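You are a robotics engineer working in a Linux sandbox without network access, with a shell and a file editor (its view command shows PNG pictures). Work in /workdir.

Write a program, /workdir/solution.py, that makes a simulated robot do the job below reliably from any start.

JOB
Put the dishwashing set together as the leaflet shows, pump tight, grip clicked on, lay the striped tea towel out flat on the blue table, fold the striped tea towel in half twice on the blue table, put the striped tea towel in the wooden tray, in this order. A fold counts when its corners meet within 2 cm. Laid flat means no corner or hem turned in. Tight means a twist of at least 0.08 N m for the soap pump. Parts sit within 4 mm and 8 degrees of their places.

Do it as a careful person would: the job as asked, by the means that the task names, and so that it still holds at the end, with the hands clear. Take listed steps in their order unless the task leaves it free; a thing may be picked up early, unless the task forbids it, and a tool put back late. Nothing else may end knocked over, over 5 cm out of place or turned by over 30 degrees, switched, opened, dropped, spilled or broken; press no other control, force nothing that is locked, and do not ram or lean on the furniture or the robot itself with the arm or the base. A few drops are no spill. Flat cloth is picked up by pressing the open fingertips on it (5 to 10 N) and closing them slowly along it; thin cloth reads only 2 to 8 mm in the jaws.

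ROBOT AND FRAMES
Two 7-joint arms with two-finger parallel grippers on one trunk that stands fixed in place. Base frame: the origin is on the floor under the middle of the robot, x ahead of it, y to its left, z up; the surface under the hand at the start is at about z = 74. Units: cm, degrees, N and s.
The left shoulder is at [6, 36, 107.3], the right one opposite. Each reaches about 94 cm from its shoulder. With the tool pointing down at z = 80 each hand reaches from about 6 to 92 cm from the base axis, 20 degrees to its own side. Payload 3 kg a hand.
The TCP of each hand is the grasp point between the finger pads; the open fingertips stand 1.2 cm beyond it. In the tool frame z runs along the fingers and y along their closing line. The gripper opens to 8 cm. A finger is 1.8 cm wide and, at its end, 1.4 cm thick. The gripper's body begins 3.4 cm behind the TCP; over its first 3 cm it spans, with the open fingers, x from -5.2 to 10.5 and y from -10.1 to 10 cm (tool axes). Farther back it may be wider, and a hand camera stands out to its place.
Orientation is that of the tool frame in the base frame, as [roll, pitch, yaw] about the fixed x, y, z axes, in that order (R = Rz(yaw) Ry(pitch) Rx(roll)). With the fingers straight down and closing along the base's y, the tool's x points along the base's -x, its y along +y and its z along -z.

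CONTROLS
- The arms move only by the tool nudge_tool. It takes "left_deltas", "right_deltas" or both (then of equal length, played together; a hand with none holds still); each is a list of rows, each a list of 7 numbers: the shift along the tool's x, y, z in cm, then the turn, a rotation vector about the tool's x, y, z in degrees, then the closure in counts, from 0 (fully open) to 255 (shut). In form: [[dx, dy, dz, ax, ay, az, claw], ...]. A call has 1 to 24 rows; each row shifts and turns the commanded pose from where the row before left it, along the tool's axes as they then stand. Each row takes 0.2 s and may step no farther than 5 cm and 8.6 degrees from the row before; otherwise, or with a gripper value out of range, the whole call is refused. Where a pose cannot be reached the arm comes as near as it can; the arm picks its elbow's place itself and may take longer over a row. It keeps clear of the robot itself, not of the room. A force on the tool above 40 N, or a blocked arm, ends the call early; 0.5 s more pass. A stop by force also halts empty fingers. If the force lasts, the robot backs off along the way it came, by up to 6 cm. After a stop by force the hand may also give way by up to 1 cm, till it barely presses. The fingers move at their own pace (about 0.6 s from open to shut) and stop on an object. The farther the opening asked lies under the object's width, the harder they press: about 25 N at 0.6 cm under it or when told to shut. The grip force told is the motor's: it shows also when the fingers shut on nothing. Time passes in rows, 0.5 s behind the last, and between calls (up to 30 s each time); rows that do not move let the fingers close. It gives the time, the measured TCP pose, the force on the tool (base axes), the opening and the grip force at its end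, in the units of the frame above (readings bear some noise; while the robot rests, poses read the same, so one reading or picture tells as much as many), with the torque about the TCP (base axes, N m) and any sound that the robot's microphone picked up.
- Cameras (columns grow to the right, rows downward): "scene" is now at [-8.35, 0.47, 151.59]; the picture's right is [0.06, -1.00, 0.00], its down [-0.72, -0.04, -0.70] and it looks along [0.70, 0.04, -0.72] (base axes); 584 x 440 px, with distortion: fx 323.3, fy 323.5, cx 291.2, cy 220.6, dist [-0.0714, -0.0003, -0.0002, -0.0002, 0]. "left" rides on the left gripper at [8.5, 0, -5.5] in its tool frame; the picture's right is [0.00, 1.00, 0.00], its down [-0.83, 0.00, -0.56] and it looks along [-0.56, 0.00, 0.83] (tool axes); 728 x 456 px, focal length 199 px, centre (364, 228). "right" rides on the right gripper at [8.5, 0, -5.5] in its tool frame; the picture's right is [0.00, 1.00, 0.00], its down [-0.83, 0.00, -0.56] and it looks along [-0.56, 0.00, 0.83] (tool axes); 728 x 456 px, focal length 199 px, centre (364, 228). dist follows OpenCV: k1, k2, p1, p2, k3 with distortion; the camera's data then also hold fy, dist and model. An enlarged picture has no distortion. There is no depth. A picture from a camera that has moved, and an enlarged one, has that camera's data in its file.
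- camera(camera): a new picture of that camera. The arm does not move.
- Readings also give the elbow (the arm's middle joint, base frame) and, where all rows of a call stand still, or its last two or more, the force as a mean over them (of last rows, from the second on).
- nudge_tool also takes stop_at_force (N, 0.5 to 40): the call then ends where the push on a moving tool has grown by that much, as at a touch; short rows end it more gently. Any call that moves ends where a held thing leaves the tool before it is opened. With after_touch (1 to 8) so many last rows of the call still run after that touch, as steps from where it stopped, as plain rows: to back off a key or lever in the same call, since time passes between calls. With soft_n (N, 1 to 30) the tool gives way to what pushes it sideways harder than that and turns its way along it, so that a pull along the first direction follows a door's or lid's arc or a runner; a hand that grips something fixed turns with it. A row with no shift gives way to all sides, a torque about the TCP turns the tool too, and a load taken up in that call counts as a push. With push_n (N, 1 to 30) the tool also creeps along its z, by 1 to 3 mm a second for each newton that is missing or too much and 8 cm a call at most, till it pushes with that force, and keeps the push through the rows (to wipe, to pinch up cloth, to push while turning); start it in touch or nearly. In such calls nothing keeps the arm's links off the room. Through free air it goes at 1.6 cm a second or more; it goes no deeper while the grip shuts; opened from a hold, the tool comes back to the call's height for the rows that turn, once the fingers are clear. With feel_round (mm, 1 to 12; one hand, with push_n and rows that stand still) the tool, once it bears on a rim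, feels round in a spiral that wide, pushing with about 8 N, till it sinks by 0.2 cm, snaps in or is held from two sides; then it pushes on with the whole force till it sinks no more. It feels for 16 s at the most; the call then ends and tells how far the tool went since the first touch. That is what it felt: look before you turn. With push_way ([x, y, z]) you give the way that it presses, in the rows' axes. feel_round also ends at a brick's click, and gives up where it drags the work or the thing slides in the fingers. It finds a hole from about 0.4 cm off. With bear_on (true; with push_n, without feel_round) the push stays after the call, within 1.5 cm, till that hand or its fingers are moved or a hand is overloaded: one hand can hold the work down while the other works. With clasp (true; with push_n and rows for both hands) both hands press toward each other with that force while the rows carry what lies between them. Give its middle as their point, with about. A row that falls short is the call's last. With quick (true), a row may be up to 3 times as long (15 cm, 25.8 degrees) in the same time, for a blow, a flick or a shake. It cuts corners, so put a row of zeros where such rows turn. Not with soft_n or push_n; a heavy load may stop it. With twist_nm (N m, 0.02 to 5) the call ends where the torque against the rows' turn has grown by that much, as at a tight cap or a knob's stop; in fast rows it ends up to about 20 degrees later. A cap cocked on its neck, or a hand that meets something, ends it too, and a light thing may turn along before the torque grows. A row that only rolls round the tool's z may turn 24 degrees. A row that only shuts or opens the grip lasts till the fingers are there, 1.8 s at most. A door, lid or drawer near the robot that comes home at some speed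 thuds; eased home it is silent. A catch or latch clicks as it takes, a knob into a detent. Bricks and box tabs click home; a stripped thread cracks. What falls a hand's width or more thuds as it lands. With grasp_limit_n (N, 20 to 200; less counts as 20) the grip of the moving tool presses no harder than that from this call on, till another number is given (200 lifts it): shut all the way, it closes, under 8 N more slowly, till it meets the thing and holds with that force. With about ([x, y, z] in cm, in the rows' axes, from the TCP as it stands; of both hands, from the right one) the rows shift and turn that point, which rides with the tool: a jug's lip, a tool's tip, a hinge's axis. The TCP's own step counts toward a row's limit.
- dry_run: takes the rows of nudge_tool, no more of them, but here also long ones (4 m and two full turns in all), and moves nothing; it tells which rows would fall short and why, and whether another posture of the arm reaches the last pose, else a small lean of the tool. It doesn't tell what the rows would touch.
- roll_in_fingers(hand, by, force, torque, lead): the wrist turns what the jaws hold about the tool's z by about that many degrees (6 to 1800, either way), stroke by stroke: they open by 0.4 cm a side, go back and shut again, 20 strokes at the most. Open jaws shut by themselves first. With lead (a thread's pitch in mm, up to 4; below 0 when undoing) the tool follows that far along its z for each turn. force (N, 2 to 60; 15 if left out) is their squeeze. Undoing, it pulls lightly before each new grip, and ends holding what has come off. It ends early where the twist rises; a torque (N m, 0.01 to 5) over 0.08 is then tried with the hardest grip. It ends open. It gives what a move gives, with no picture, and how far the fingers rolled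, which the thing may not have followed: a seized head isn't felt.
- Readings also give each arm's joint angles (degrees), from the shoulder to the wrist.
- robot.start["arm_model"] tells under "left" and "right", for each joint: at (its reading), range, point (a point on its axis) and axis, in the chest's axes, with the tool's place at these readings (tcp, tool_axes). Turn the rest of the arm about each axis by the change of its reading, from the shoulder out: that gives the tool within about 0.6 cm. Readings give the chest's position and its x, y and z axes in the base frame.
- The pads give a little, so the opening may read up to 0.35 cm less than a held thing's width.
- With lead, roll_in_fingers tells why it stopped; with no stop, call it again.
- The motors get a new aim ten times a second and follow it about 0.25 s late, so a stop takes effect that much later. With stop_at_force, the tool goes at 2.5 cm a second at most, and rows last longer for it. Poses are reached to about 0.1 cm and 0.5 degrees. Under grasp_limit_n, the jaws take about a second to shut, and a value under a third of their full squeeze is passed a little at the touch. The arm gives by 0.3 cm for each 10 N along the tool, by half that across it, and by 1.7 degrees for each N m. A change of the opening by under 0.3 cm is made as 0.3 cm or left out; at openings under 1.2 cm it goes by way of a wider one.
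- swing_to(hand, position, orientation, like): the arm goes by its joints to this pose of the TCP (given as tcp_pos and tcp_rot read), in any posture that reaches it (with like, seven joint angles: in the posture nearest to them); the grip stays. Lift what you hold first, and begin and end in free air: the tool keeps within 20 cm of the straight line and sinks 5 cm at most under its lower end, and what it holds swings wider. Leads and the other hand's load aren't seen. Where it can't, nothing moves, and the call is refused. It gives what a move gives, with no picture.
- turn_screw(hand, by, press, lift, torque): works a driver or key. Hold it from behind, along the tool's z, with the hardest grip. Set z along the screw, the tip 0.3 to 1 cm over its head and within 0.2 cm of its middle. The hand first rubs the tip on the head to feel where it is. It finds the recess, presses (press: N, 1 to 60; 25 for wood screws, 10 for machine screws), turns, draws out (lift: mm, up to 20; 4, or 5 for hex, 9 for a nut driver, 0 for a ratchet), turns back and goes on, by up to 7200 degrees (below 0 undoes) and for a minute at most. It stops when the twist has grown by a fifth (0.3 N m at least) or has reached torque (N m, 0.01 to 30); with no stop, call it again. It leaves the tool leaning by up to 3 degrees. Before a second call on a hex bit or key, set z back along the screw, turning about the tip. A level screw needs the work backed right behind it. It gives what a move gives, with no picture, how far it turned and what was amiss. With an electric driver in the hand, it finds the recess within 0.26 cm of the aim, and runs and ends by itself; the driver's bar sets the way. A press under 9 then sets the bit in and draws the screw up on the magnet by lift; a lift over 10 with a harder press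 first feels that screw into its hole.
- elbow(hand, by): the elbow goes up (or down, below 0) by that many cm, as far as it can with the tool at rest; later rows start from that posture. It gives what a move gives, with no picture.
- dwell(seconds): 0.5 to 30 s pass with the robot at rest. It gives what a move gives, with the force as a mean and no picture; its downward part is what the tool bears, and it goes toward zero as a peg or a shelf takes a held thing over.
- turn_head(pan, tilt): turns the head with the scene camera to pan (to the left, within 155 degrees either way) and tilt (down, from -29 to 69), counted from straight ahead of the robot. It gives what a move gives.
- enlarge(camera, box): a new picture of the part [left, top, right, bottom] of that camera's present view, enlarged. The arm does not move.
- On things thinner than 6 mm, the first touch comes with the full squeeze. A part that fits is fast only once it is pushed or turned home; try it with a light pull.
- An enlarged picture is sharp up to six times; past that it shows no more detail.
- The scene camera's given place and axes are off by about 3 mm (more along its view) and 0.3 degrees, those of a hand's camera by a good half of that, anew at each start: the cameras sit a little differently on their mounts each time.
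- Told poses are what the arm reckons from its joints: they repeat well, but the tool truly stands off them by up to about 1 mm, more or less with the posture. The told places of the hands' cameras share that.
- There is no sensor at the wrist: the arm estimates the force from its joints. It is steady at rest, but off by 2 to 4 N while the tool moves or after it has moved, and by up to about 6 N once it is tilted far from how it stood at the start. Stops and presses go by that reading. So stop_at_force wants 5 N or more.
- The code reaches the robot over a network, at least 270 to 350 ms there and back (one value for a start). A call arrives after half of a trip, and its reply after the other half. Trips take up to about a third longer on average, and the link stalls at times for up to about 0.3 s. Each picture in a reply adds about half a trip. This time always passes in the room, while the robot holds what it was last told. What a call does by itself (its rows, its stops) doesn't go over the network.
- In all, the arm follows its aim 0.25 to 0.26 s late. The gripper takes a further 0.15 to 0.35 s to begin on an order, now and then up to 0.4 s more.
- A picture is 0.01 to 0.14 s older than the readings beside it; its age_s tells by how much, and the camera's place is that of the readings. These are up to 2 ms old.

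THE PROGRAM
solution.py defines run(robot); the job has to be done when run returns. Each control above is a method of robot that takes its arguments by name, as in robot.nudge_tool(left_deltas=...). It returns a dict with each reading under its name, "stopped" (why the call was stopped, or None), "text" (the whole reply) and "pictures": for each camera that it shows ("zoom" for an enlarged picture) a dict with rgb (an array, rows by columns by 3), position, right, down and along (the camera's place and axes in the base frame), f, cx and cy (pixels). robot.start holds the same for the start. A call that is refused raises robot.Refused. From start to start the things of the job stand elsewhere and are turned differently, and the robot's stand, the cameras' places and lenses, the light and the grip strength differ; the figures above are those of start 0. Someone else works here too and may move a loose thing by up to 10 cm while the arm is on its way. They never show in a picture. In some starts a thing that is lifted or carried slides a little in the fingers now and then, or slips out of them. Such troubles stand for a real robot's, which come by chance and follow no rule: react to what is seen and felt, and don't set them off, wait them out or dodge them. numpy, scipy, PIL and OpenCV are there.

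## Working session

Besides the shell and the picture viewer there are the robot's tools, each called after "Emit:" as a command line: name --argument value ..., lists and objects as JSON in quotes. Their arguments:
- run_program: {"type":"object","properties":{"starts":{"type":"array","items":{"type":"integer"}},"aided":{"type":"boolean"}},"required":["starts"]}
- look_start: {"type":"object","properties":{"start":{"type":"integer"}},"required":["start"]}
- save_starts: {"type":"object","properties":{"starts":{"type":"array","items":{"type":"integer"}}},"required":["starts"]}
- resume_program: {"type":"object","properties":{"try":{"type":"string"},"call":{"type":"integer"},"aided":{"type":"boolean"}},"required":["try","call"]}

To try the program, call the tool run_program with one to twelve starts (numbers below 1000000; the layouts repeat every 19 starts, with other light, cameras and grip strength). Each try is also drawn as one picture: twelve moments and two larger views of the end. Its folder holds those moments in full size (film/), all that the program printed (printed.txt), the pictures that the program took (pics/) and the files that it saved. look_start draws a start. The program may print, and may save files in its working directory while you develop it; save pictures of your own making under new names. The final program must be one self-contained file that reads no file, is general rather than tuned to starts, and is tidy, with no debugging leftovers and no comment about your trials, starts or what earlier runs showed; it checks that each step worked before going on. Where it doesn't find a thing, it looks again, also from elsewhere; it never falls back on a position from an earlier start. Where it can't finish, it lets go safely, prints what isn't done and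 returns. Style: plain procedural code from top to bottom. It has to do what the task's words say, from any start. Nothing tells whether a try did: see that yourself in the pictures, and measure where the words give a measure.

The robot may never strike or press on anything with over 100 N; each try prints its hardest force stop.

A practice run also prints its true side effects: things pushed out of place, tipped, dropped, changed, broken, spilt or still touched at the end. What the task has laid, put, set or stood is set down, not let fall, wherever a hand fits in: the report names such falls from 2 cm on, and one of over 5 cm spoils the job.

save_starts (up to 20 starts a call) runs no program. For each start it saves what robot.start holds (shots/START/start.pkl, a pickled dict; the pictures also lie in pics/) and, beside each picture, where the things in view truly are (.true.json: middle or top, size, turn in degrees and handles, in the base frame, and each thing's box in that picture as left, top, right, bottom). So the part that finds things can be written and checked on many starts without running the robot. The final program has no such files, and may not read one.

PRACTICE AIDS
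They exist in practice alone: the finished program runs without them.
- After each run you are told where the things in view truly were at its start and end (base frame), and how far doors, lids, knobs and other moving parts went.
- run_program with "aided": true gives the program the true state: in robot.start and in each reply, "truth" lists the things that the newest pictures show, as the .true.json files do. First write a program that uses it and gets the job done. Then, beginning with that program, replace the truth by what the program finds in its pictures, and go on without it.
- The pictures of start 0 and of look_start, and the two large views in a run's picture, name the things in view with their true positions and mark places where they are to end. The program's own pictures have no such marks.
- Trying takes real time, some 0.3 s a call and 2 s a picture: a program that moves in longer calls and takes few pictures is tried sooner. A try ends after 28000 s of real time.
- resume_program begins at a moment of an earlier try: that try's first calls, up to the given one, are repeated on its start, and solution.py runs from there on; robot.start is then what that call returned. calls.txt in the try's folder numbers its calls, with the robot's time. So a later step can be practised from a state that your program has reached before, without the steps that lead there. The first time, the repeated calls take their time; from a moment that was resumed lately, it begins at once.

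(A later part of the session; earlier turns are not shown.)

```bash
cd /workdir; ls src; cat src/h_*.py | head -230
```

```text
a_geom.py
b_models.py
c_fit.py
c_gfind.py
d_motion.py
e_plan.py
f_atowel.py
f_look.py
g_take.py
h_set.py
i_cloth.py
j_spread.py
k_fold.py
l_run.py
# ---------------------------------------------------------------- the dishwashing set

# Each part's seat in the organizer's frame; the height of the rim that it has to pass; how far over its seat it is
# let go, where the fingers do not fit in with it or it has yet to be screwed down; and the things under it.
Seat = namedtuple("Seat", "place rim over under")
SEATS = {
    "insert": Seat((SQUARE_WELL, 0, WELL_FLOOR), 3.0, 0.0, ["organizer"]),
    "pink pad": Seat((SQUARE_WELL, 1.7, WELL_FLOOR + 0.4), 5.6, 0.0, ["organizer", "insert"]),
    "blue pad": Seat((SQUARE_WELL, -1.7, WELL_FLOOR + 0.4), 6.4, 0.0, ["organizer", "insert"]),
    "bottle": Seat((BOTTLE_WELL, 0, WELL_FLOOR), 3.0, 0.0, ["organizer"]),
    "pump": Seat((BOTTLE_WELL, 0, WELL_FLOOR + 8.45), 18.2, 0.7, ["bottle"]),
    "cup": Seat((CUP_WELL, 0, WELL_FLOOR), 3.0, 0.25, ["organizer"]),
    "cake": Seat((CUP_WELL, 0, WELL_FLOOR + 0.4), 3.9, 1.8, ["organizer", "cup"]),
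    "brush head": Seat((CUP_WELL, 0, WELL_FLOOR + 1.6), 3.9, 0.0, ["cup", "cake"]),
    "brush grip": Seat((CUP_WELL, 0, WELL_FLOOR + 5.2), 7.2, 0.0, ["brush head"]),
}
TAKEN_BY = {"pump": "bottle", "cake": "cup", "brush head": "cup", "brush grip": "brush head"}
TRIES_ROUND_A_RIM = [radius * turn(z=angle)[:2, 0] for radius in (0.28, 0.55) for angle in (0, 180, 60, 240, 120, 300)]
THREAD_PITCH, THREAD_TURNS = 0.3, 2


def seat_of(name):
    """Where the part belongs: in line with the part that takes it, which has some play in the organizer."""
    seat = world["things"]["organizer"] @ shift(*SEATS[name].place)
    if name in TAKEN_BY:
        seat[:2, 3] = world["things"][TAKEN_BY[name]][:2, 3]
    return seat


def hold_for(name, frame):
    return STANDING_HOLDS[name] if frame[2, 2] > 0.75 else LYING_HOLDS[name]


def plan_seating(name, frame):
    return plan_carry(hold_for(name, frame), frame, raised(seat_of(name), SEATS[name].over), SEATS[name].under)


def over_seat(name, put):
    """The tool pose nearest to put in which the held part is in line with its seat, where it is let go."""
    seat = raised(seat_of(name), SEATS[name].over)
    yaw = heading((inverse(seat) @ put @ state["held"])[:2, 1]) - 90
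    return seat @ turn(z=yaw if state["hold"].yaws is ANY_YAW else 180 * round(yaw / 180)) @ inverse(state["held"])


def organizer_stayed(name):
    """Sees from over the seat whether the organizer, or the bottle in it, has stayed. If not, it is found anew."""
    target = "bottle" if name == "pump" else "organizer"
    frame = world["things"][target]
    view = look("left", middle_of(target), radius_of(target) + 1)
    others = bodies(target, name) + [(MODELS[name], tool("left") @ state["held"])]
    score, frame = judge([view], target, frame, resting_ways(target, frame), others, (0.6, 0.3, 0.1))
    note("target", target, score, frame)
    if score < CONFIRMED:
        look_for("organizer", load(), [name])
    elif score > 1.4 * FOUND:
        set_place(target, frame)
    return score >= CONFIRMED


def press_down(force, rows=3, **options):
    command("nudge_tool", left_deltas=[[0, 0, 0, 0, 0, 0, state["claw"]["left"]]] * rows, push_n=force,
            push_way=(-tool("left")[2, :3]).tolist(), **options)


def lower_on_seat(name, put):
    """Carries the held part over its seat and lowers it, trying again to the sides if it meets a rim. It is still held then."""
    seat = SEATS[name]
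    depth = seat.rim - seat.place[2] - seat.over
    slack = np.clip(depth / 2, 0.4, 0.8)
    carry(raised(over_seat(name, put), depth + 3))
    seat_in_view = put[2, 2] < -0.5
    if seat_in_view and not organizer_stayed(name):
        carry(raised(over_seat(name, put), depth + 3))
    if name != "pump":
        allow_for_slide()
    goal = over_seat(name, put)
    move("left", raised(goal, depth + 2.5))
    note("above", name)
    move("left", raised(goal, 0.05), step=0.3, stop_at_force=6)
    for x, y in [] if name == "brush grip" else TRIES_ROUND_A_RIM:
        height = tool("left")[2, 3] - goal[2, 3]
        if height < slack or not holds_part():
            break
        note("feel", name)
        move("left", raised(tool("left"), 0.7), shift(x, y, height + 0.7) @ goal)
        move("left", shift(x, y, 0.05) @ goal, step=0.3, stop_at_force=6)
    note("lowered", name, tool("left")[2, 3] - goal[2, 3])
    if not holds_part():
        raise Setback(f"the {name} slipped in the fingers")
    if not (click_on() if name == "brush grip" else tool("left")[2, 3] - goal[2, 3] < slack):
        move("left", raised(goal, depth + 3), step=1.0)
        raise Setback(f"the {name} did not go into its place")


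def click_on():
    """Presses the held grip on to the brush head till it is heard to snap."""
    for options in (dict(force=15, rows=8), dict(force=22, feel_round=4), dict(force=30, rows=8)):
        if "snap" not in state["heard"]:
            press_down(**options)
    return "snap" in state["heard"]


def seen_on_seat(name):
    """Looks down on the seat. Gives how well the part shows there, upright or leaning, and its frame."""
    seat = seat_of(name) @ turn(z=heading((inverse(seat_of(name)) @ world["things"][name])[:2, 1]) - 90)
    top = max(own_points(["organizer", *world["seated"]])[:, 2].max(), middle_of(name, seat)[2] + 3)
    travel("left", pointing_down([*seat[:2, 3], top + 5], pose_numbers("left", tool("left"))[3]) @ shift(x=-5))
    view = look("left", middle_of(name, seat), radius_of(name) + 2)
    others = bodies(name, "organizer", "cup")
    ways = resting_ways(name, seat) + [[0, 0, 0.2, 0, 0, 0]]
    upright = judge([view], name, seat, ways, others, (0.7, 0.4, 0.2, 0.1))
    ways += [[0, 0, 0.4, 0, 0, 0], [0, 0, 0, 6, 0, 0], [0, 0, 0, 0, 6, 0]]
    leaning = max((judge([view], name, raised(seat, 1) @ turn(x=x, y=y), ways, others, (1.5, 0.8, 0.4, 0.2))
                   for x, y in ((0, 0), (20, 0), (-20, 0), (0, 20), (0, -20))), key=lambda match: match[0])
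    note("verify", name, *upright, upright[1][:3, 3] - seat[:3, 3], leaning[0], np.degrees(np.arccos(leaning[1][2, 2])))
    return leaning if leaning[0] > upright[0] + 0.1 and leaning[1][2, 2] < 0.975 and name != "cake" else upright


def half_turn_grasp(spout):
    """The pose, on the pump's collar and clear of the spout, from which the wrist can turn half round."""
    grasps = [pointing_down(world["things"]["pump"][:3, 3] + [0, 0, 1.95], spout + side + skew)
              for side in (0, 180) for skew in (0, -15, 15, -28, 28)]
    return min(grasps, key=lambda grasp: max(abs(wrist_turn("left", grasp) - 90), 40))


def roll(angle, step, **options):
    count = int(np.ceil(abs(angle) / step))
    return command("nudge_tool", left_deltas=[[0, 0, 0, 0, 0, angle / count, state["claw"]["left"]]] * count, **options)


def screw_pump():
    """Turns the pump down, pressing so that the bottle is held by its foot, and on till the spout points to the side."""
    pump = seen_on_seat("pump")[1]
    spout = heading(pump[:2, 1])
    world["things"]["pump"] = shift(*raised(seat_of("pump"), 0.6)[:3, 3]) @ turn(z=spout - 90)
    least = 360 * THREAD_TURNS + 120
    remaining, turned = least + (spout - least - heading(-seat_of("pump")[:2, 1]) - 8) % 360, 0
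    state["claw"]["left"] = claw_for(5.6)
    travel("left", raised(half_turn_grasp(spout), 5.5))
    while turned < 360 * (THREAD_TURNS + 4):
        grasp = half_turn_grasp(spout)
        move("left", raised(grasp, 5.5))
        if move("left", grasp, step=0.5, stop_at_force=10):
            raise Setback("the hand met the pump's spout")
        if not 3.2 < set_fingers("left", 0, grasp_limit_n=60) < 3.9:
            raise Setback("the fingers missed the pump's collar")
        stroke = min(remaining, 180)
        press_down(10)
        roll(stroke, 7.6, push_n=10 if turned + stroke < 360 * THREAD_TURNS - 90 else 20)
        remaining, turned, spout = remaining - stroke, turned + stroke, spout - stroke
        note("turned", turned, fmt(pose_numbers("left", tool("left"))), state["reading"]["left_ft_torque"])
        tight = remaining == 0 and twist_holds()
        remaining = remaining or 352
        grasp = tool("left")
        set_fingers("left", 5.6)
        move("left", raised(grasp, 5.5))
        down = THREAD_PITCH * max(THREAD_TURNS - turned / 360, 0)
        world["things"]["pump"] = shift(*raised(seat_of("pump"), down)[:3, 3]) @ turn(z=spout - 90)
        if tight:
            return
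    raise Setback("the pump did not get tight")


def twist_holds():
    """Takes a fresh grip on the collar and tells whether the pump then stands a good twist."""
    set_fingers("left", 4.4)
    set_fingers("left", 0)
    press_down(25)
    stopped = roll(16, 1.5, push_n=25, twist_nm=0.14)["stopped"]
    note("twist", stopped)
    return "torque" in (stopped or "")


def make_room(name, suits):
    """Moves the loose part that is nearest to the named one, or is that one, to a place that suits."""
    loose = [part for part in SEATS if part not in world["seated"]]
    if not any(move_aside(part, suits) for part in sorted(loose, key=lambda part: np.linalg.norm(middle_of(part) - middle_of(name)))):
        raise Setback(f"the hand has no room to take the {name} to its place")


def seat_part(name):
    """Takes one part to its place, makes it fast and checks it."""
    for _ in range(4):
        plan = plan_seating(name, world["things"][name])
        if plan:
            break
        make_room(name, lambda part, frame: plan_seating(name, frame) is not None if part == name
                  else np.linalg.norm(middle_of(part, frame) - middle_of(name)) > 16)
    else:
        raise Setback(f"the hand has no room to take the {name} to its place")
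    hold = hold_for(name, world["things"][name])
    grip_part(hold, approach(hold, plan[0]))
    state["heard"] = ""
    lower_on_seat(name, plan[1])
    let_go(0.8 if name == "pump" else 0.4)
    if name == "pump":
        screw_pump()
    score, frame = seen_on_seat(name)
    offset = inverse(seat_of(name)) @ frame
    if score < FOUND or np.abs(offset[:2, 3]).max() > 0.6 or offset[2, 3] > 0.8 or offset[2, 2] < 0.97:
        world["things"][name] = frame
        raise Setback(f"the {name} does not sit in its place")
    world["things"][name] = seat_of(name) @ shift(*np.clip(offset[:2, 3], -0.25, 0.25)) @ turn(z=heading(offset[:2, 1]) - 90)
    world["seated"].append(name)
    note("seated", name)


def leaves_room_for_towel(frame):
    return apply(frame, MODELS["organizer"]["points"])[:, 1].min() > spot(0, LEFT + 11)[1]


def organizer_places():
    """Frames for the organizer that leave room for the towel, the handiest first, each with the loose parts in its way."""
    (front, back), (_, left) = world["table"]
    points = MODELS["organizer"]["points"]
    points = points[points[:, 2] > 2.9][::3]
    trees = {name: cKDTree(own_points([name])[:, :2]) for name in ["stand", "leaflet", *SEATS]}
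    rated = []
    for centre in floor_grid((front + 7, back - 7), (left - 24, left - 6), 1.5).reshape(-1, 3):
        for yaw in range(-90, 91, 10):
            place = shift(*centre) @ turn(z=heading(world["things"]["organizer"][:2, 0]) + yaw)
            flat = apply(place, points)[:, :2]
            edge = min(flat[:, 0].min() - front, left - flat[:, 1].max())
            if edge < 2.5 or not leaves_room_for_towel(place):
                continue
            gaps = {name: tree.query(flat)[0].min() for name, tree in trees.items()}
            if min(gaps["stand"], gaps["leaflet"]) > 1.8:
                in_way = [name for name in SEATS if gaps[name] < (4.5 if name == "pump" else 1.5)]
                reach = np.abs(np.linalg.norm(flat - SHOULDERS["left"], axis=1) - 52).max()
                room = np.minimum([edge, *gaps.values()], 6).sum() / 2 + min(gaps["pump"], 9) / 3
```

```bash
cd /workdir; cat src/g_take.py; tail -45 runs/070_start110/calls.txt | cut -c1-220
```

```text
# ---------------------------------------------------------------- taking and carrying parts (left hand)

ANY_YAW = range(0, 360, 10)
STAND_OFF = 7.0

# A way to hold a part: the heights of the grasp point in its frame, its width there, the tool's yaws and tilts in
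# its frame, how far it gives in the fingers, and the grasp point's x.
Hold = namedtuple("Hold", "part heights width yaws tilts gives x", defaults=[0.5, 0.0])
SLIGHT, SLANTED, SIDEWAYS = (0, 15, -15, 30, -30), (-36, -42, -50, -58), (90, -90, 75, -75, 105, -105, 120, -120)
STANDING_HOLDS = {hold.part: hold for hold in [
    Hold("insert", (3.7, 4.6), 0.3, (0, 180), SLIGHT, 0.2),
    Hold("pink pad", (4.0, 4.6, 5.2), 6.4, (90, 270), SLIGHT, 4.0),
    Hold("blue pad", (4.0, 4.6, 5.2), 6.4, (90, 270), SLIGHT, 4.0),
    Hold("bottle", (7.3,), 4.8, ANY_YAW, SLIGHT),
    Hold("pump", (1.95,), 3.6, ANY_YAW, (0,)),
    Hold("cup", (3.1,), 5.2, ANY_YAW, (0, 12, -12)),
    Hold("cake", (1.95,), 4.2, ANY_YAW, (0, 12, -12)),
    Hold("brush head", (3.3,), 4.0, ANY_YAW, (0, 15, -15)),
    Hold("brush grip", (2.9,), 3.6, ANY_YAW, (0, 15, -15))]}
LYING_HOLDS = {hold.part: hold for hold in [
    Hold("insert", (3.8,), 6.0, (90, 270), (-15, -27, 15, 27)),
    Hold("pink pad", (4.0,), 6.4, (90, 270), SLANTED, 4.0),
    Hold("blue pad", (4.0,), 6.4, (90, 270), SLANTED, 4.0),
    Hold("bottle", (6.3,), 4.8, ANY_YAW, SLANTED),
    Hold("pump", (1.1,), 3.6, ANY_YAW, (-55, -62, -70, -78, 78, 70)),
    Hold("cup", (3.1,), 5.2, ANY_YAW, SLANTED),
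    Hold("brush head", (3.1,), 4.0, ANY_YAW, SLANTED),
    Hold("brush grip", (2.7,), 3.6, ANY_YAW, SLANTED)]}
PARTITION = Hold("organizer", (2.6,), 1.4, (90, 270), (0, 12, -12), 0.5, 2.1)

# Further ways to hold the parts, good enough for moving them to where there is more room.
SPARE_HOLDS = [*(hold._replace(tilts=SLIGHT + (45, -45)) for hold in STANDING_HOLDS.values() if hold.part != "pump"),
               *(hold._replace(tilts=SIDEWAYS) for hold in LYING_HOLDS.values()),
               Hold("pump", (-3.0, -4.5, -6.0), 0.46, ANY_YAW, SIDEWAYS + (135, -135), 0.3),
               *(Hold(pad, (4.3, 5.2), 2.5, (0, 180), SLIGHT, 2.0) for pad in ("pink pad", "blue pad"))]


def gape(hold, margin):
    return min(hold.width + 2 * margin, 8.0)


def own_points(names):
    return np.concatenate([np.zeros((0, 3))] + [apply(world["things"][name], MODELS[name]["points"]) for name in names])


def grasp_kinds(hold):
    """The tool's poses in the part's frame. Those of one kind differ only by a turn that leaves the part alike."""
    return [[pointing_down([hold.x, 0, height], yaw, tilt) for yaw in hold.yaws] for tilt in hold.tilts for height in hold.heights]


def spares_spout(hold, grasp):
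    points = MODELS["pump"]["points"]
    return hold.part != "pump" or clearance(grasp, finger_boxes(hold.width, gape(hold, 0.8)), points[points[:, 2] > 3]) > 0.25


def roomy(poses, hold, margin, touched):
    """The tool poses that leave room round the hand, best first, each (merit, pose). The fingers may meet the touched things."""
    fingers = finger_boxes(hold.width, gape(hold, margin))
    points, own, rated = obstacles(hold.part, *touched), own_points(touched), []
    (_, back), (_, left) = world["table"]
    for pose in poses:
        twist = abs(wrist_turn("left", pose))
        stretch = min(arm_stretch("left", pose), arm_stretch("left", pose @ shift(z=-STAND_OFF)))
        wrist_over_table = (apply(pose, [0, 0, -21])[:2] < [back - 8, left + 6]).all()
        if twist < 140 and stretch > 22.5 and pose[2, 2] < -0.15 and wrist_over_table:
            room = room_at(pose, fingers, points, own)
            if room > 0.25:
                rated.append((min(room, 1.3) - twist / 400 - 2 * abs(pose[2, 1]) - pose[2, 2] / 2 - max(27 - stretch, 0) / 6, pose))
    return sorted(rated, key=lambda option: -option[0])


def ways_to_take(hold, grasps, frame):
    return roomy([frame @ grasp for grasp in grasps if spares_spout(hold, grasp)], hold, 0.8, [])


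def first_in_reach(rated):
    """The best of the rated poses that the arm can get to, or None."""
    for _, pose in rated[:8]:
        above = pose @ shift(z=-STAND_OFF)
        if trial_shortfall([{"left": stop} for stop in (raised(above, max(tool("left")[2, 3] - above[2, 3], 0)), above, pose)]) < 1:
            return pose
    return None


def plan_carry(hold, frame, seat, under):
    """The tool poses for taking the part at the frame and for putting it on the seat, or None."""
    options = []
    for rank, grasps in enumerate(grasp_kinds(hold)):
        takes = ways_to_take(hold, grasps, frame)
        puts = takes and roomy([seat @ grasp for grasp in grasps], hold, 0.4, under)
        if puts:
            options.append((takes[0][0] + puts[0][0] - 0.1 * rank, takes, puts))
            if options[-1][0] > 2.8:
                break
    for _, takes, puts in sorted(options, key=lambda option: -option[0]):
        take, put = first_in_reach(takes), first_in_reach(puts)
        if take is not None and put is not None:
            note("plan", hold.part, take, put)
            return take, put
    return None


def still_there(name):
    """Looks at a thing from where the left hand is, and notes its place exactly if it is about where it was."""
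    view = look("left", middle_of(name), radius_of(name) + 1.5)
    frame = world["things"][name]
    score, frame = judge([view], name, frame, resting_ways(name, frame), bodies(name), (1.0, 0.5, 0.2, 0.1))
    note("recheck", name, score, frame)
    if score > CONFIRMED:
        set_place(name, frame)
    return score > CONFIRMED


def approach(hold, take):
    """Brings the open hand before the part. Gives the pose for taking it, as seen from there."""
    grasp = inverse(world["things"][hold.part]) @ take
    state["hold"], state["claw"]["left"] = hold, claw_for(gape(hold, 0.8))
    for _ in range(3):
        travel("left", take @ shift(z=-STAND_OFF))
        if not still_there(hold.part):
            break
        planned, take = take, world["things"][hold.part] @ grasp
        if np.linalg.norm(planned[:3, 3] - take[:3, 3]) < 0.6:
            return take
        if not roomy([take], hold, 0.8, []):
            break
    raise Setback(f"the {hold.part} is not where it was")


def holds_something(hand):
    return opening(hand) > 0.1 and state["reading"][hand + "_gripper_force"] > 4


def holds_part():
    return holds_something("left") and -state["hold"].gives < opening("left") - state["hold"].width < 0.3


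def grip_part(hold, take):
    """Goes in from the stand-off and shuts the fingers. Notes the part's frame in the tool's."""
    move("left", take @ shift(z=-STAND_OFF + 1))
    move("left", take, step=0.5, stop_at_force=10)
    if np.linalg.norm(tool("left")[:3, 3] - take[:3, 3]) > 0.45:
        move("left", tool("left") @ shift(z=-STAND_OFF))
        raise Setback(f"the hand did not get to the {hold.part}")
    frame = world["things"][hold.part]
    held = inverse(tool("left")) @ frame
    state.update(taken_at=take, held=shift(y=-apply(held @ inverse(frame), take[:3, 3])[1]) @ held)
    if hold.gives > 1:
        set_fingers("left", max(hold.width - hold.gives, 0), grasp_limit_n=20)
        command("dwell", seconds=2)
    else:
        set_fingers("left", 0, grasp_limit_n=40)
    note("grip", hold.part)
    if not holds_part():
        let_go(0.8)
        raise Setback(f"the fingers did not get hold of the {hold.part}")


def allow_for_slide():
    """Looks whether the held part has slid down in the fingers."""
    name, frame = state["hold"].part, tool("left") @ state["held"]
    view = look("left", middle_of(name, frame), radius_of(name) + 2)
    matches = [judge([view], name, raised(frame, -slide), [[0, 0, 0.2, 0, 0, 0]], [], (0.5, 0.2)) for slide in np.arange(0, 2.1, 0.4)]
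    score, seen = max(matches, key=lambda match: match[0])
    note("held", name, matches[0][0], score, seen[2, 3] - frame[2, 3])
    if score > max(matches[0][0] + 0.1, FOUND):
        state["held"] = inverse(tool("left")) @ seen


def let_go(margin=0.4):
    start = tool("left")
    world["things"][state["hold"].part] = start @ state["held"]
    set_fingers("left", gape(state["hold"], margin))
    move("left", start @ shift(z=-2), step=1.0)
    move("left", start @ shift(z=-STAND_OFF))


def load():
    """The box round the held part, with some room below for a slide."""
    points = apply(state["held"], MODELS[state["hold"].part]["points"])
    points = np.concatenate([points, points - 0.6 * tool("left")[2, :3]])
    return [(points.min(0), points.max(0))]


def way_out(name):
    """The shift that frees the held part for lifting. A lying pump's tube may reach into the stand."""
    frame, stand = tool("left") @ state["held"], own_points(["stand"])
    if name != "pump" or frame[2, 2] > 0.5:
        return np.eye(4)
    roof, way = cKDTree(stand[stand[:, 2] > TABLE + 4, :2]), unit(frame[:2, 2])
    tube = apply(frame, [[0, 0, -z] for z in range(8)])[:, :2]
    return shift(*way * max(range(7), key=lambda back: min(roof.query(tube + back * way)[0].min(), 1.5)))


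def carry(goal):
    """Lifts the held part and takes it over everything to the tool pose."""
    name, up = state["hold"].part, raised(tool("left"), 1.5)
    if move("left", up, way_out(name) @ up, step=0.75) or not holds_part():
        raise Setback(f"the {name} slipped in the fingers")
    travel("left", goal, load(), [name])
    if not holds_part():
        raise Setback(f"the {name} slipped in the fingers")


def put_down(pose, height):
    """Lowers the held part from that height over the tool pose till it bears on something, and lets go."""
    if np.linalg.norm(tool("left")[:2, 3] - pose[:2, 3]) > 1.5:
        travel("left", raised(pose, height), [(low - height / 2, high + height / 2) for low, high in load()], [state["hold"].part])
    move("left", raised(pose, 0.1), step=0.4, stop_at_force=5)
    let_go(0.8)


def free_hand():
    """After a setback: puts back what the fingers still hold or have caught, and notes about where the part is."""
    if state["claw"]["left"] <= claw_for(gape(state["hold"], 0.3)):
        return
    command("dwell", seconds=1.5)
    name, place = state["hold"].part, state["taken_at"] @ state["held"]
    if holds_something("left"):
        put_down(state["taken_at"], 2 if holds_part() else 2 * radius_of(name))
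    else:
        place[:2, 3] = tool("left")[:2, 3]
        set_fingers("left", gape(state["hold"], 0.8))
    world["things"][name] = place


def free_spots(name):
    """Places on the table within reach of the left hand, some way apart, the roomiest first."""
    (front, _), (_, left) = world["table"]
    grid = floor_grid((front + 7, front + 46), (left - 85, left - 8), 2.0).reshape(-1, 3)
    room = cKDTree(obstacles()[:, :2]).query(grid[:, :2])[0]
    reach = np.linalg.norm(grid[:, :2] - SHOULDERS["left"], axis=1)
    spots = []
    for index in np.argsort(np.maximum(np.abs(reach - 50) - 10, 0) / 3 - np.minimum(room, 14)):
        if room[index] > radius_of(name) + 1 and reach[index] < 76 and all(np.linalg.norm(grid[index] - other) > 3.5 for other in spots):
            spots.append(grid[index])
    return spots[:16]


def carry_over(hold, take, put):
    """Takes a part from one place on the table to another, and sees how it has come to stand."""
    note("aside", hold.part, hold.width, fmt(pose_numbers("left", take), 0), fmt(pose_numbers("left", put), 0))
    grip_part(hold, approach(hold, take))
    carry(raised(put, 2.5))
    put_down(put, 2.5)
    look_for(hold.part)


def move_aside(name, suits):
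    """Takes a part as it lies and lays it down where there is room, turned so that its new frame suits. Gives whether it could."""
    frame = world["things"][name]
    for hold in [hold for hold in SPARE_HOLDS if hold.part == name]:
        take = first_in_reach(ways_to_take(hold, sum(grasp_kinds(hold), []), frame))
        for place in [] if take is None else free_spots(name):
            for yaw in sorted(range(-180, 180, 30), key=abs):
                change = shift(*place[:2]) @ turn(z=yaw) @ shift(*-middle_of(name)[:2])
                puts = roomy([change @ take], hold, 0.8, [])
                if puts and suits(name, change @ frame) and first_in_reach(puts) is not None:
                    carry_over(hold, take, change @ take)
                    return True
    return False


107 242.1 s nudge_tool
108 243.2 s nudge_tool
109 243.5 s enlarge
110 249.7 s dry_run
111 250.0 s dry_run
112 251.6 s nudge_tool
113 251.8 s enlarge
114 253.1 s nudge_tool
115 256.1 s nudge_tool
116 257.3 s nudge_tool
117 257.6 s enlarge
118 263.8 s dry_run
119 264.1 s dry_run
120 265.7 s nudge_tool
121 266.0 s enlarge
122 267.2 s nudge_tool
123 270.3 s nudge_tool
124 271.5 s nudge_tool
125 271.8 s enlarge
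126 278.0 s dry_run
127 278.3 s dry_run
128 279.9 s nudge_tool
129 280.2 s enlarge
130 281.4 s nudge_tool
131 284.3 s nudge_tool
132 285.5 s nudge_tool
133 285.7 s enlarge
134 291.9 s dry_run
135 292.2 s dry_run
136 293.8 s nudge_tool
137 294.1 s enlarge
138 295.3 s nudge_tool
139 298.3 s nudge_tool
140 299.5 s nudge_tool
141 299.8 s enlarge
142 306.1 s dry_run
143 306.4 s dry_run
144 308.0 s nudge_tool
145 308.3 s enlarge
146 309.5 s nudge_tool
147 312.6 s nudge_tool
148 313.8 s nudge_tool
149 317.8 s nudge_tool
150 320.3 s swing_to
151 322.2 s swing_to
```

View /workdir/runs/070_start110/film.png

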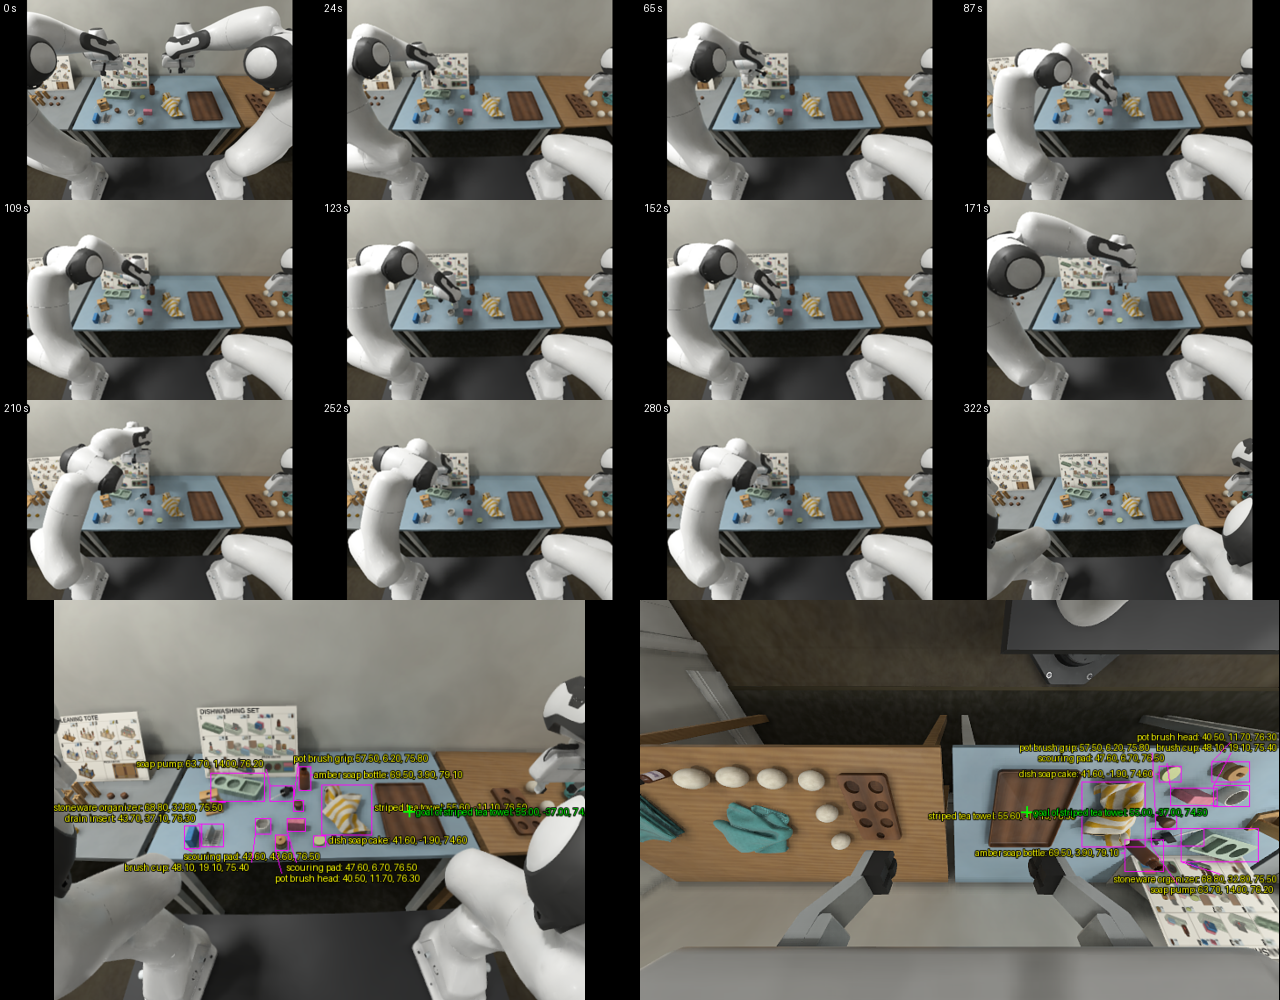

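```bash
cd /workdir; sed -n 230,400p src/h_set.py; sed -n 60,175p src/f_look.py; sed -n 85,108p runs/070_start110/calls.txt | tr '\n' ';'; ls runs/070_start110/pics | grep png | tail -22 | tr '\n' ' '; grep -n "organizer\|_WELL" src/b_models.py | head -20
```

```text
                room = np.minimum([edge, *gaps.values()], 6).sum() / 2 + min(gaps["pump"], 9) / 3
                behind = centre[0] > world["things"]["leaflet"][0, 3]
                rated.append((room - 1.5 * len(in_way) - max(reach - 16, 0) - abs(yaw) / 45 - 2 * behind, place, in_way))
    return [option[1:] for option in sorted(rated, key=lambda option: -option[0])]


def could_be_filled(place):
    """Whether the hand would have room to put each part on its seat, were the organizer at this place."""
    things, enough = world["things"], True
    world["things"] = {"stand": things["stand"], "leaflet": things["leaflet"], "organizer": place}
    for name, seat in SEATS.items():
        hold, frame = STANDING_HOLDS[name], raised(seat_of(name), seat.over)
        enough = enough and any(merit > 0.5 for grasps in grasp_kinds(hold)
                                for merit, _ in roomy([frame @ grasp for grasp in grasps], hold, 0.4, seat.under))
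        world["things"][name] = seat_of(name) @ turn(z=180)
    world["things"] = things
    return enough


def out_of_organizers_way(part, frame):
    middle = middle_of(part, frame)
    return middle[1] < spot(0, LEFT + 2)[1] and np.linalg.norm(middle - middle_of("organizer")) > 17


def shift_organizer():
    """Carries the empty organizer, by its partition, to the end of the table. Loose parts in its way are moved first."""
    for _ in range(8):
        if leaves_room_for_towel(shift(y=2) @ world["things"]["organizer"]):
            return
        takes, stuck = ways_to_take(PARTITION, sum(grasp_kinds(PARTITION), []), world["things"]["organizer"]), set()
        for place, in_way in organizer_places():
            change = place @ inverse(world["things"]["organizer"])
            options = [option for option in takes if stuck.isdisjoint(in_way) and roomy([change @ option[1]], PARTITION, 0.8, in_way)]
            take = first_in_reach(options) if options and could_be_filled(place) else None
            if take is None or first_in_reach([(0, change @ take)]) is None:
                continue
            if not in_way:
                carry_over(PARTITION, take, change @ take)
                break
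            if move_aside(in_way[0], out_of_organizers_way):
                break
            stuck.add(in_way[0])
        else:
            make_room("organizer", out_of_organizers_way)
    raise Setback("there is no room for the organizer beside the towel's place")


def persist(step, hold):
    """Does a step with the held kind of part, and after a setback finds that part again and starts over."""
    for attempt in range(8):
        try:
            if attempt:
                free_hand()
                if not still_there(state["hold"].part):
                    look_for(state["hold"].part)
            state["hold"] = hold
            return step()
        except Setback as setback:
            note("SETBACK", setback)
            print("Setback:", setback)
    raise Setback(f"the {hold.part} could not be put in its place")


def assemble():
    persist(shift_organizer, PARTITION)
    for name in SEATS:
        persist(lambda: seat_part(name), STANDING_HOLDS[name])


def overhead(hand, x, y, height=30.0):
    """A pose from which the hand's camera looks straight down on the place, or as nearly as the arm reaches."""
    offset = np.array([x + 7, y]) - SHOULDERS[hand]
    reached = unit(offset) * min(np.linalg.norm(offset), 70)
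    return pointing_down([*SHOULDERS[hand] + reached, TABLE + height], tilt=17 - heading([height + 8, (offset - reached)[0]]))


def look_down(hand, x, y, height=30.0, load=(), but=()):
    travel(hand, overhead(hand, x, y, height), load, but)
    return look(hand, [x, y, TABLE], 0.72 * (height + 8))


def find(views, name, area, rests=None, least=FOUND):
    """Searches the area for the thing and notes where it is. Gives whether it was found."""
    (front, back), (right, left) = world["table"]
    area = np.clip(area[0], front + 1, back), np.clip(area[1], right, left - 1)
    matches = [search(views, name, rests or RESTS[name], area, bodies(name))]
    if name == "pump" and "stand" in world["things"]:
        hanging = world["things"]["stand"] @ shift(z=8.5)
        matches += [judge(views, name, hanging @ turn(z=yaw), table_ways(FULL_TURN), bodies(name)) for yaw in FULL_TURN]
    score, frame = max(matches, key=lambda match: match[0])
    note("find", name, score, frame)
    found = score > least and middle_of(name, frame)[0] > front
    if found:
        set_place(name, frame)
    return found


def around(point, reach):
    return (point[0] - reach, point[0] + reach), (point[1] - reach, point[1] + reach)


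def look_for(name, load=(), but=()):
    """Finds a thing that is not where it was, and may have fallen over: first round there, then all over the table."""
    (front, _), (_, left) = world["table"]
    places = [(front + depth, left - width) for width in (15, 40, 65) for depth in (12, 30)]
    if name in world["things"]:
        x, y, _ = middle_of(name)
        places = [(x, y), (x + 5, y - 8), (x - 3, y + 8)] + sorted(places, key=lambda place: np.hypot(place[0] - x, place[1] - y))
    rests = RESTS[name] + [(FALLEN_OVER[name], FULL_TURN)] if name in FALLEN_OVER else None
    for place in places:
        if find([look_down("left", *place, 26, load, but)], name, around(place, 20), rests):
            return
    raise Setback(f"the {name} was not found")


def calibrate():
    """Sees the organizer from several sides, which tells where it is and how far the left camera sits off its mount."""
    equations, seen, views = [np.c_[np.zeros((3, 2)), np.eye(3) / 20]], [np.zeros(3)], []
    for yaw, offset in ((-75, 2), (0, -6), (0, 3), (75, 2)):
        centre = middle_of("organizer")
        travel("left", pointing_down(centre + [0, 0, 16], yaw) @ shift(x=offset))
        views.append(look("left", centre, 12.5))
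        sight = unit(centre - views[-1]["position"])
        ways = table_ways(range(0, 360, 6)) + [[*0.5 * sight, 0, 0, 0]]
        score, frame = max((judge(views[-1:], "organizer", world["things"]["organizer"], ways, bodies("organizer"),
                                  (spread, 0.6, 0.3, 0.1)) for spread in (1.0, 1.5, 2.0)), key=lambda match: match[0])
        if score < FOUND:
            return False
        weights = np.eye(3) - 0.6 * np.outer(sight, sight)
        equations.append(weights @ np.c_[np.eye(3)[:, :2], -views[-1]["axes"]])
        seen.append(weights @ (apply(frame, [0, 0, 3]) - [0, 0, TABLE + 3]))
    solution, misfit = np.linalg.lstsq(np.concatenate(equations), np.concatenate(seen), rcond=None)[:2]
    note("calibrate", solution, misfit)
    if misfit[0] > 0.05:
        return False
    lenses["left"]["error"] += solution[2:]
    for view in views:
        view["position"] += view["axes"] @ solution[2:]
    frame[:3, 3] = *solution[:2], TABLE
    world["things"]["organizer"] = fit(views, MODELS["organizer"], frame, ways[:3], bodies("organizer"), (0.3, 0.1))[0]
    world["things"]["leaflet"] = fit(views, MODELS["leaflet"], world["things"]["leaflet"], ways[:3], bodies("leaflet"), (2, 1, 0.3))[0]
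    return True


def survey():
    """Finds the table and everything on it."""
    learn_lenses()
    play({hand: between(hand, tool(hand), PARKED[hand], count=24) for hand in PARKED})
    scene = look("scene")
    world["table"] = (front, _), (right, left) = table_area(scene)
    world["things"]["leaflet"] = find_leaflet(scene, world["table"])
    places = [(front + 20, right + width) for width in (25, 45)]
    if not (find([scene], "tray", world["table"])
            or any(find([look_down("right", *place, 34)], "tray", around(place, 25)) for place in places)):
        raise Setback("the tray was not found")
    world["tray rim"] = world["things"]["tray"][1, 3] + 11
    views = [look_down("left", front + 19, left - width) for width in (22, 58)]
    world["towel"] = towel_heap(views[1])
    area = (front, front + 44), (left - 88, left)
    found = find(views, "organizer", area)
    for attempt in range(4):
        if attempt or not found:
            look_for("organizer")
        if calibrate():
            break
    else:
        raise Setback("the organizer could not be measured")
    for view in views:
        view["position"] += view["axes"] @ lenses["left"]["error"]
    for name in [name for name in PARTS if not find(views, name, area)]:
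        look_for(name)


85 194.9 s nudge_tool;86 196.1 s nudge_tool;87 199.7 s nudge_tool;88 200.1 s enlarge;89 210.0 s dry_run;90 210.3 s dry_run;91 213.1 s nudge_tool;92 213.4 s enlarge;93 214.7 s nudge_tool;94 217.9 s nudge_tool;95 219.1 s nudge_tool;96 219.4 s enlarge;97 226.0 s dry_run;98 226.2 s dry_run;99 227.8 s nudge_tool;100 228.1 s enlarge;101 228.7 s enlarge;102 235.4 s dry_run;103 235.8 s dry_run;104 237.3 s nudge_tool;105 237.6 s enlarge;106 238.9 s nudge_tool;107 242.1 s nudge_tool;108 243.2 s nudge_tool;042_zoom.png 052_zoom.png 065_zoom.png 075_zoom.png 088_zoom.png 095_zoom.png 108_zoom.png 113_zoom.png 117_zoom.png 122_zoom.png 123_zoom.png 127_zoom.png 132_zoom.png 137_zoom.png 141_zoom.png 146_zoom.png 150_zoom.png 155_zoom.png 159_zoom.png 163_zoom.png 168_zoom.png 172_zoom.png 1:BOTTLE_WELL, CUP_WELL, SQUARE_WELL, WELL_FLOOR = -7.7, -1.3, 6.4, 1.0
4:    "organizer": model([solid([(0, 11, 4.2, 1.2), (3, 11, 4.2, 1.2)])],
5:                       [ring(3, 2.6, 2.6, 2.6) + [BOTTLE_WELL, 0, 0], ring(3, 2.8, 2.8, 2.8) + [CUP_WELL, 0, 0],
6:                        ring(3, 3.65, 3.35, 0.02) + [SQUARE_WELL, 0, 0]]),
39:    "organizer": ((-0.15, 0.015, -0.15), (0.4, 0.03, 0.05)),
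58:    "organizer": [(UPRIGHT, range(0, 360, 6))],
```

```bash
cd /workdir; python - <<'E'
import glob,json
from PIL import Image
fs=sorted(glob.glob('runs/070_start110/pics/*.png'))[-14:]
W=420;H=330
im=Image.new('RGB',(W*4,H*4))
from PIL import ImageDraw
for i,f in enumerate(fs):
    p=Image.open(f).convert('RGB');p.thumbnail((W,H));ImageDraw.Draw(p).text((3,3),f.split('/')[-1],fill='red');im.paste(p,(i%4*W,i//4*H))
im.save('m110.png')
E
sed -n 120,196p src/k_fold.py
```

```text
        carry_cloth(goals, step=0.3 if pull else 2.0)
        note("layers", depth, height, opening("left"), opening("right"))
    release("left", "right", wipe=(4.5, 0))


def fold_along(chart):
    """Lays the once folded towel's long edges on each other.

    The right hand first raises the closed end, which ridges up both layers together as far as the open end.
    """
    left, right = short_ends(oblong(chart))
    line = unit(right - left)
    across = np.array([-line[1], line[0]])
    left, right = (on_middle_line(chart, place, across) - [SECOND_LEAD, 0] for place in (left + 3.2 * line, right - 2.2 * line))
    for hand in OTHER:
        stand_back(hand)
    take_hold({"right": plan_pinch("right", right, across, line, CREASE_PINCH)}, lift=TENT)
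    for height in TENT + np.array([0, 1.5, 3]):
        if take_ridge(plan_pinch("left", left + (height - 5) / 2.5 * line, across, -line, RIDGE_PINCH)):
            return lay_over_edge()
        carry_cloth({"right": raised(tool("right"), 1.5)}, step=1.2)
    raise Setback("the fingers did not get both layers of the towel")


def see_tray():
    """Notes where the tray is now. The towel may hide much of it."""
    stand_back("left")
    for offset in ((0, 0), (-6, 8), (6, -8)):
        x, y = middle_of("tray")[:2] + offset
        if find([look_down("right", x, y, 34)], "tray", around((x, y), 14), least=CONFIRMED):
            world["tray rim"] = middle_of("tray")[1] + 11
            return
    raise Setback("the tray was not found")


def take_all_layers(corner, inward):
    """Squeezes the corner between fingertips that graze the table on either side of it."""
    pinch = plan_pinch("right", corner + 2.1 * inward, np.array([-inward[1], inward[0]]), -inward, 8)
    if not pinch:
        raise Setback("the right hand cannot get at the towel")
    holding["right"], state["claw"]["right"] = pinch, 0
    travel("right", raised(pinch.pose, 5))
    move("right", raised(pinch.pose, 1), step=2.0)
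    move("right", raised(pinch.pose, -0.6), step=0.15, stop_at_force=6)
    move("right", raised(tool("right"), 0.02))
    stopped = close_along("right", shift(*1.4 * inward) @ tool("right"), np.linspace(8, 0, 15)[1:])
    set_fingers("right", 0, grasp_limit_n=200)
    note("pinch", "right")
    if stopped or opening("right") < 0.15:
        raise Setback("the fingers got no good hold of the towel")


def put_in_tray(chart):
    """Takes the folded towel by its closed corner and draws it over the rim into the tray."""
    corners = oblong(chart)
    closed = np.argmax(corners[:, 0] - corners[:, 1])
    corner, opposite = corners[closed], corners[closed - 2]
    stand_back("left")
    take_all_layers(corner, unit(unit(corners[closed - 1] - corner) + unit(corners[closed - 3] - corner)))
    grasp = turn(z=-heading(corner - opposite)) @ shift(*-tool("right")[:3, 3]) @ tool("right")
    carry_cloth({"right": raised(tool("right"), 2.5)}, step=1.5)
    tray = world["things"]["tray"]
    moved = shift(*tray[:2, 3]) @ turn(z=wrap(heading(tray[:2, 0]), 180)) @ shift(*-spot(20, -11)[:2])
    for depth, width, height, pointing in WAY_INTO_TRAY:
        carry_cloth({"right": leaning("right", moved @ shift(*spot(depth, width, height)) @ turn(z=pointing) @ grasp)}, step=1.5)
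    move("right", raised(tool("right"), -0.8))
    set_fingers("right", 4.5)
    release("right")


def do_towel(done, deadline):
    """Looks at the towel again and again, and each time takes the next step from how it lies. Notes the steps done.

    A fold that has come out uneven is opened again. Tried counts the steps since: one fold, both folds, the tray.
    """
    world["towel"] = np.zeros((0, 3))
    tried, seen_open, setbacks, unsure = 0, 0, 0, True
```

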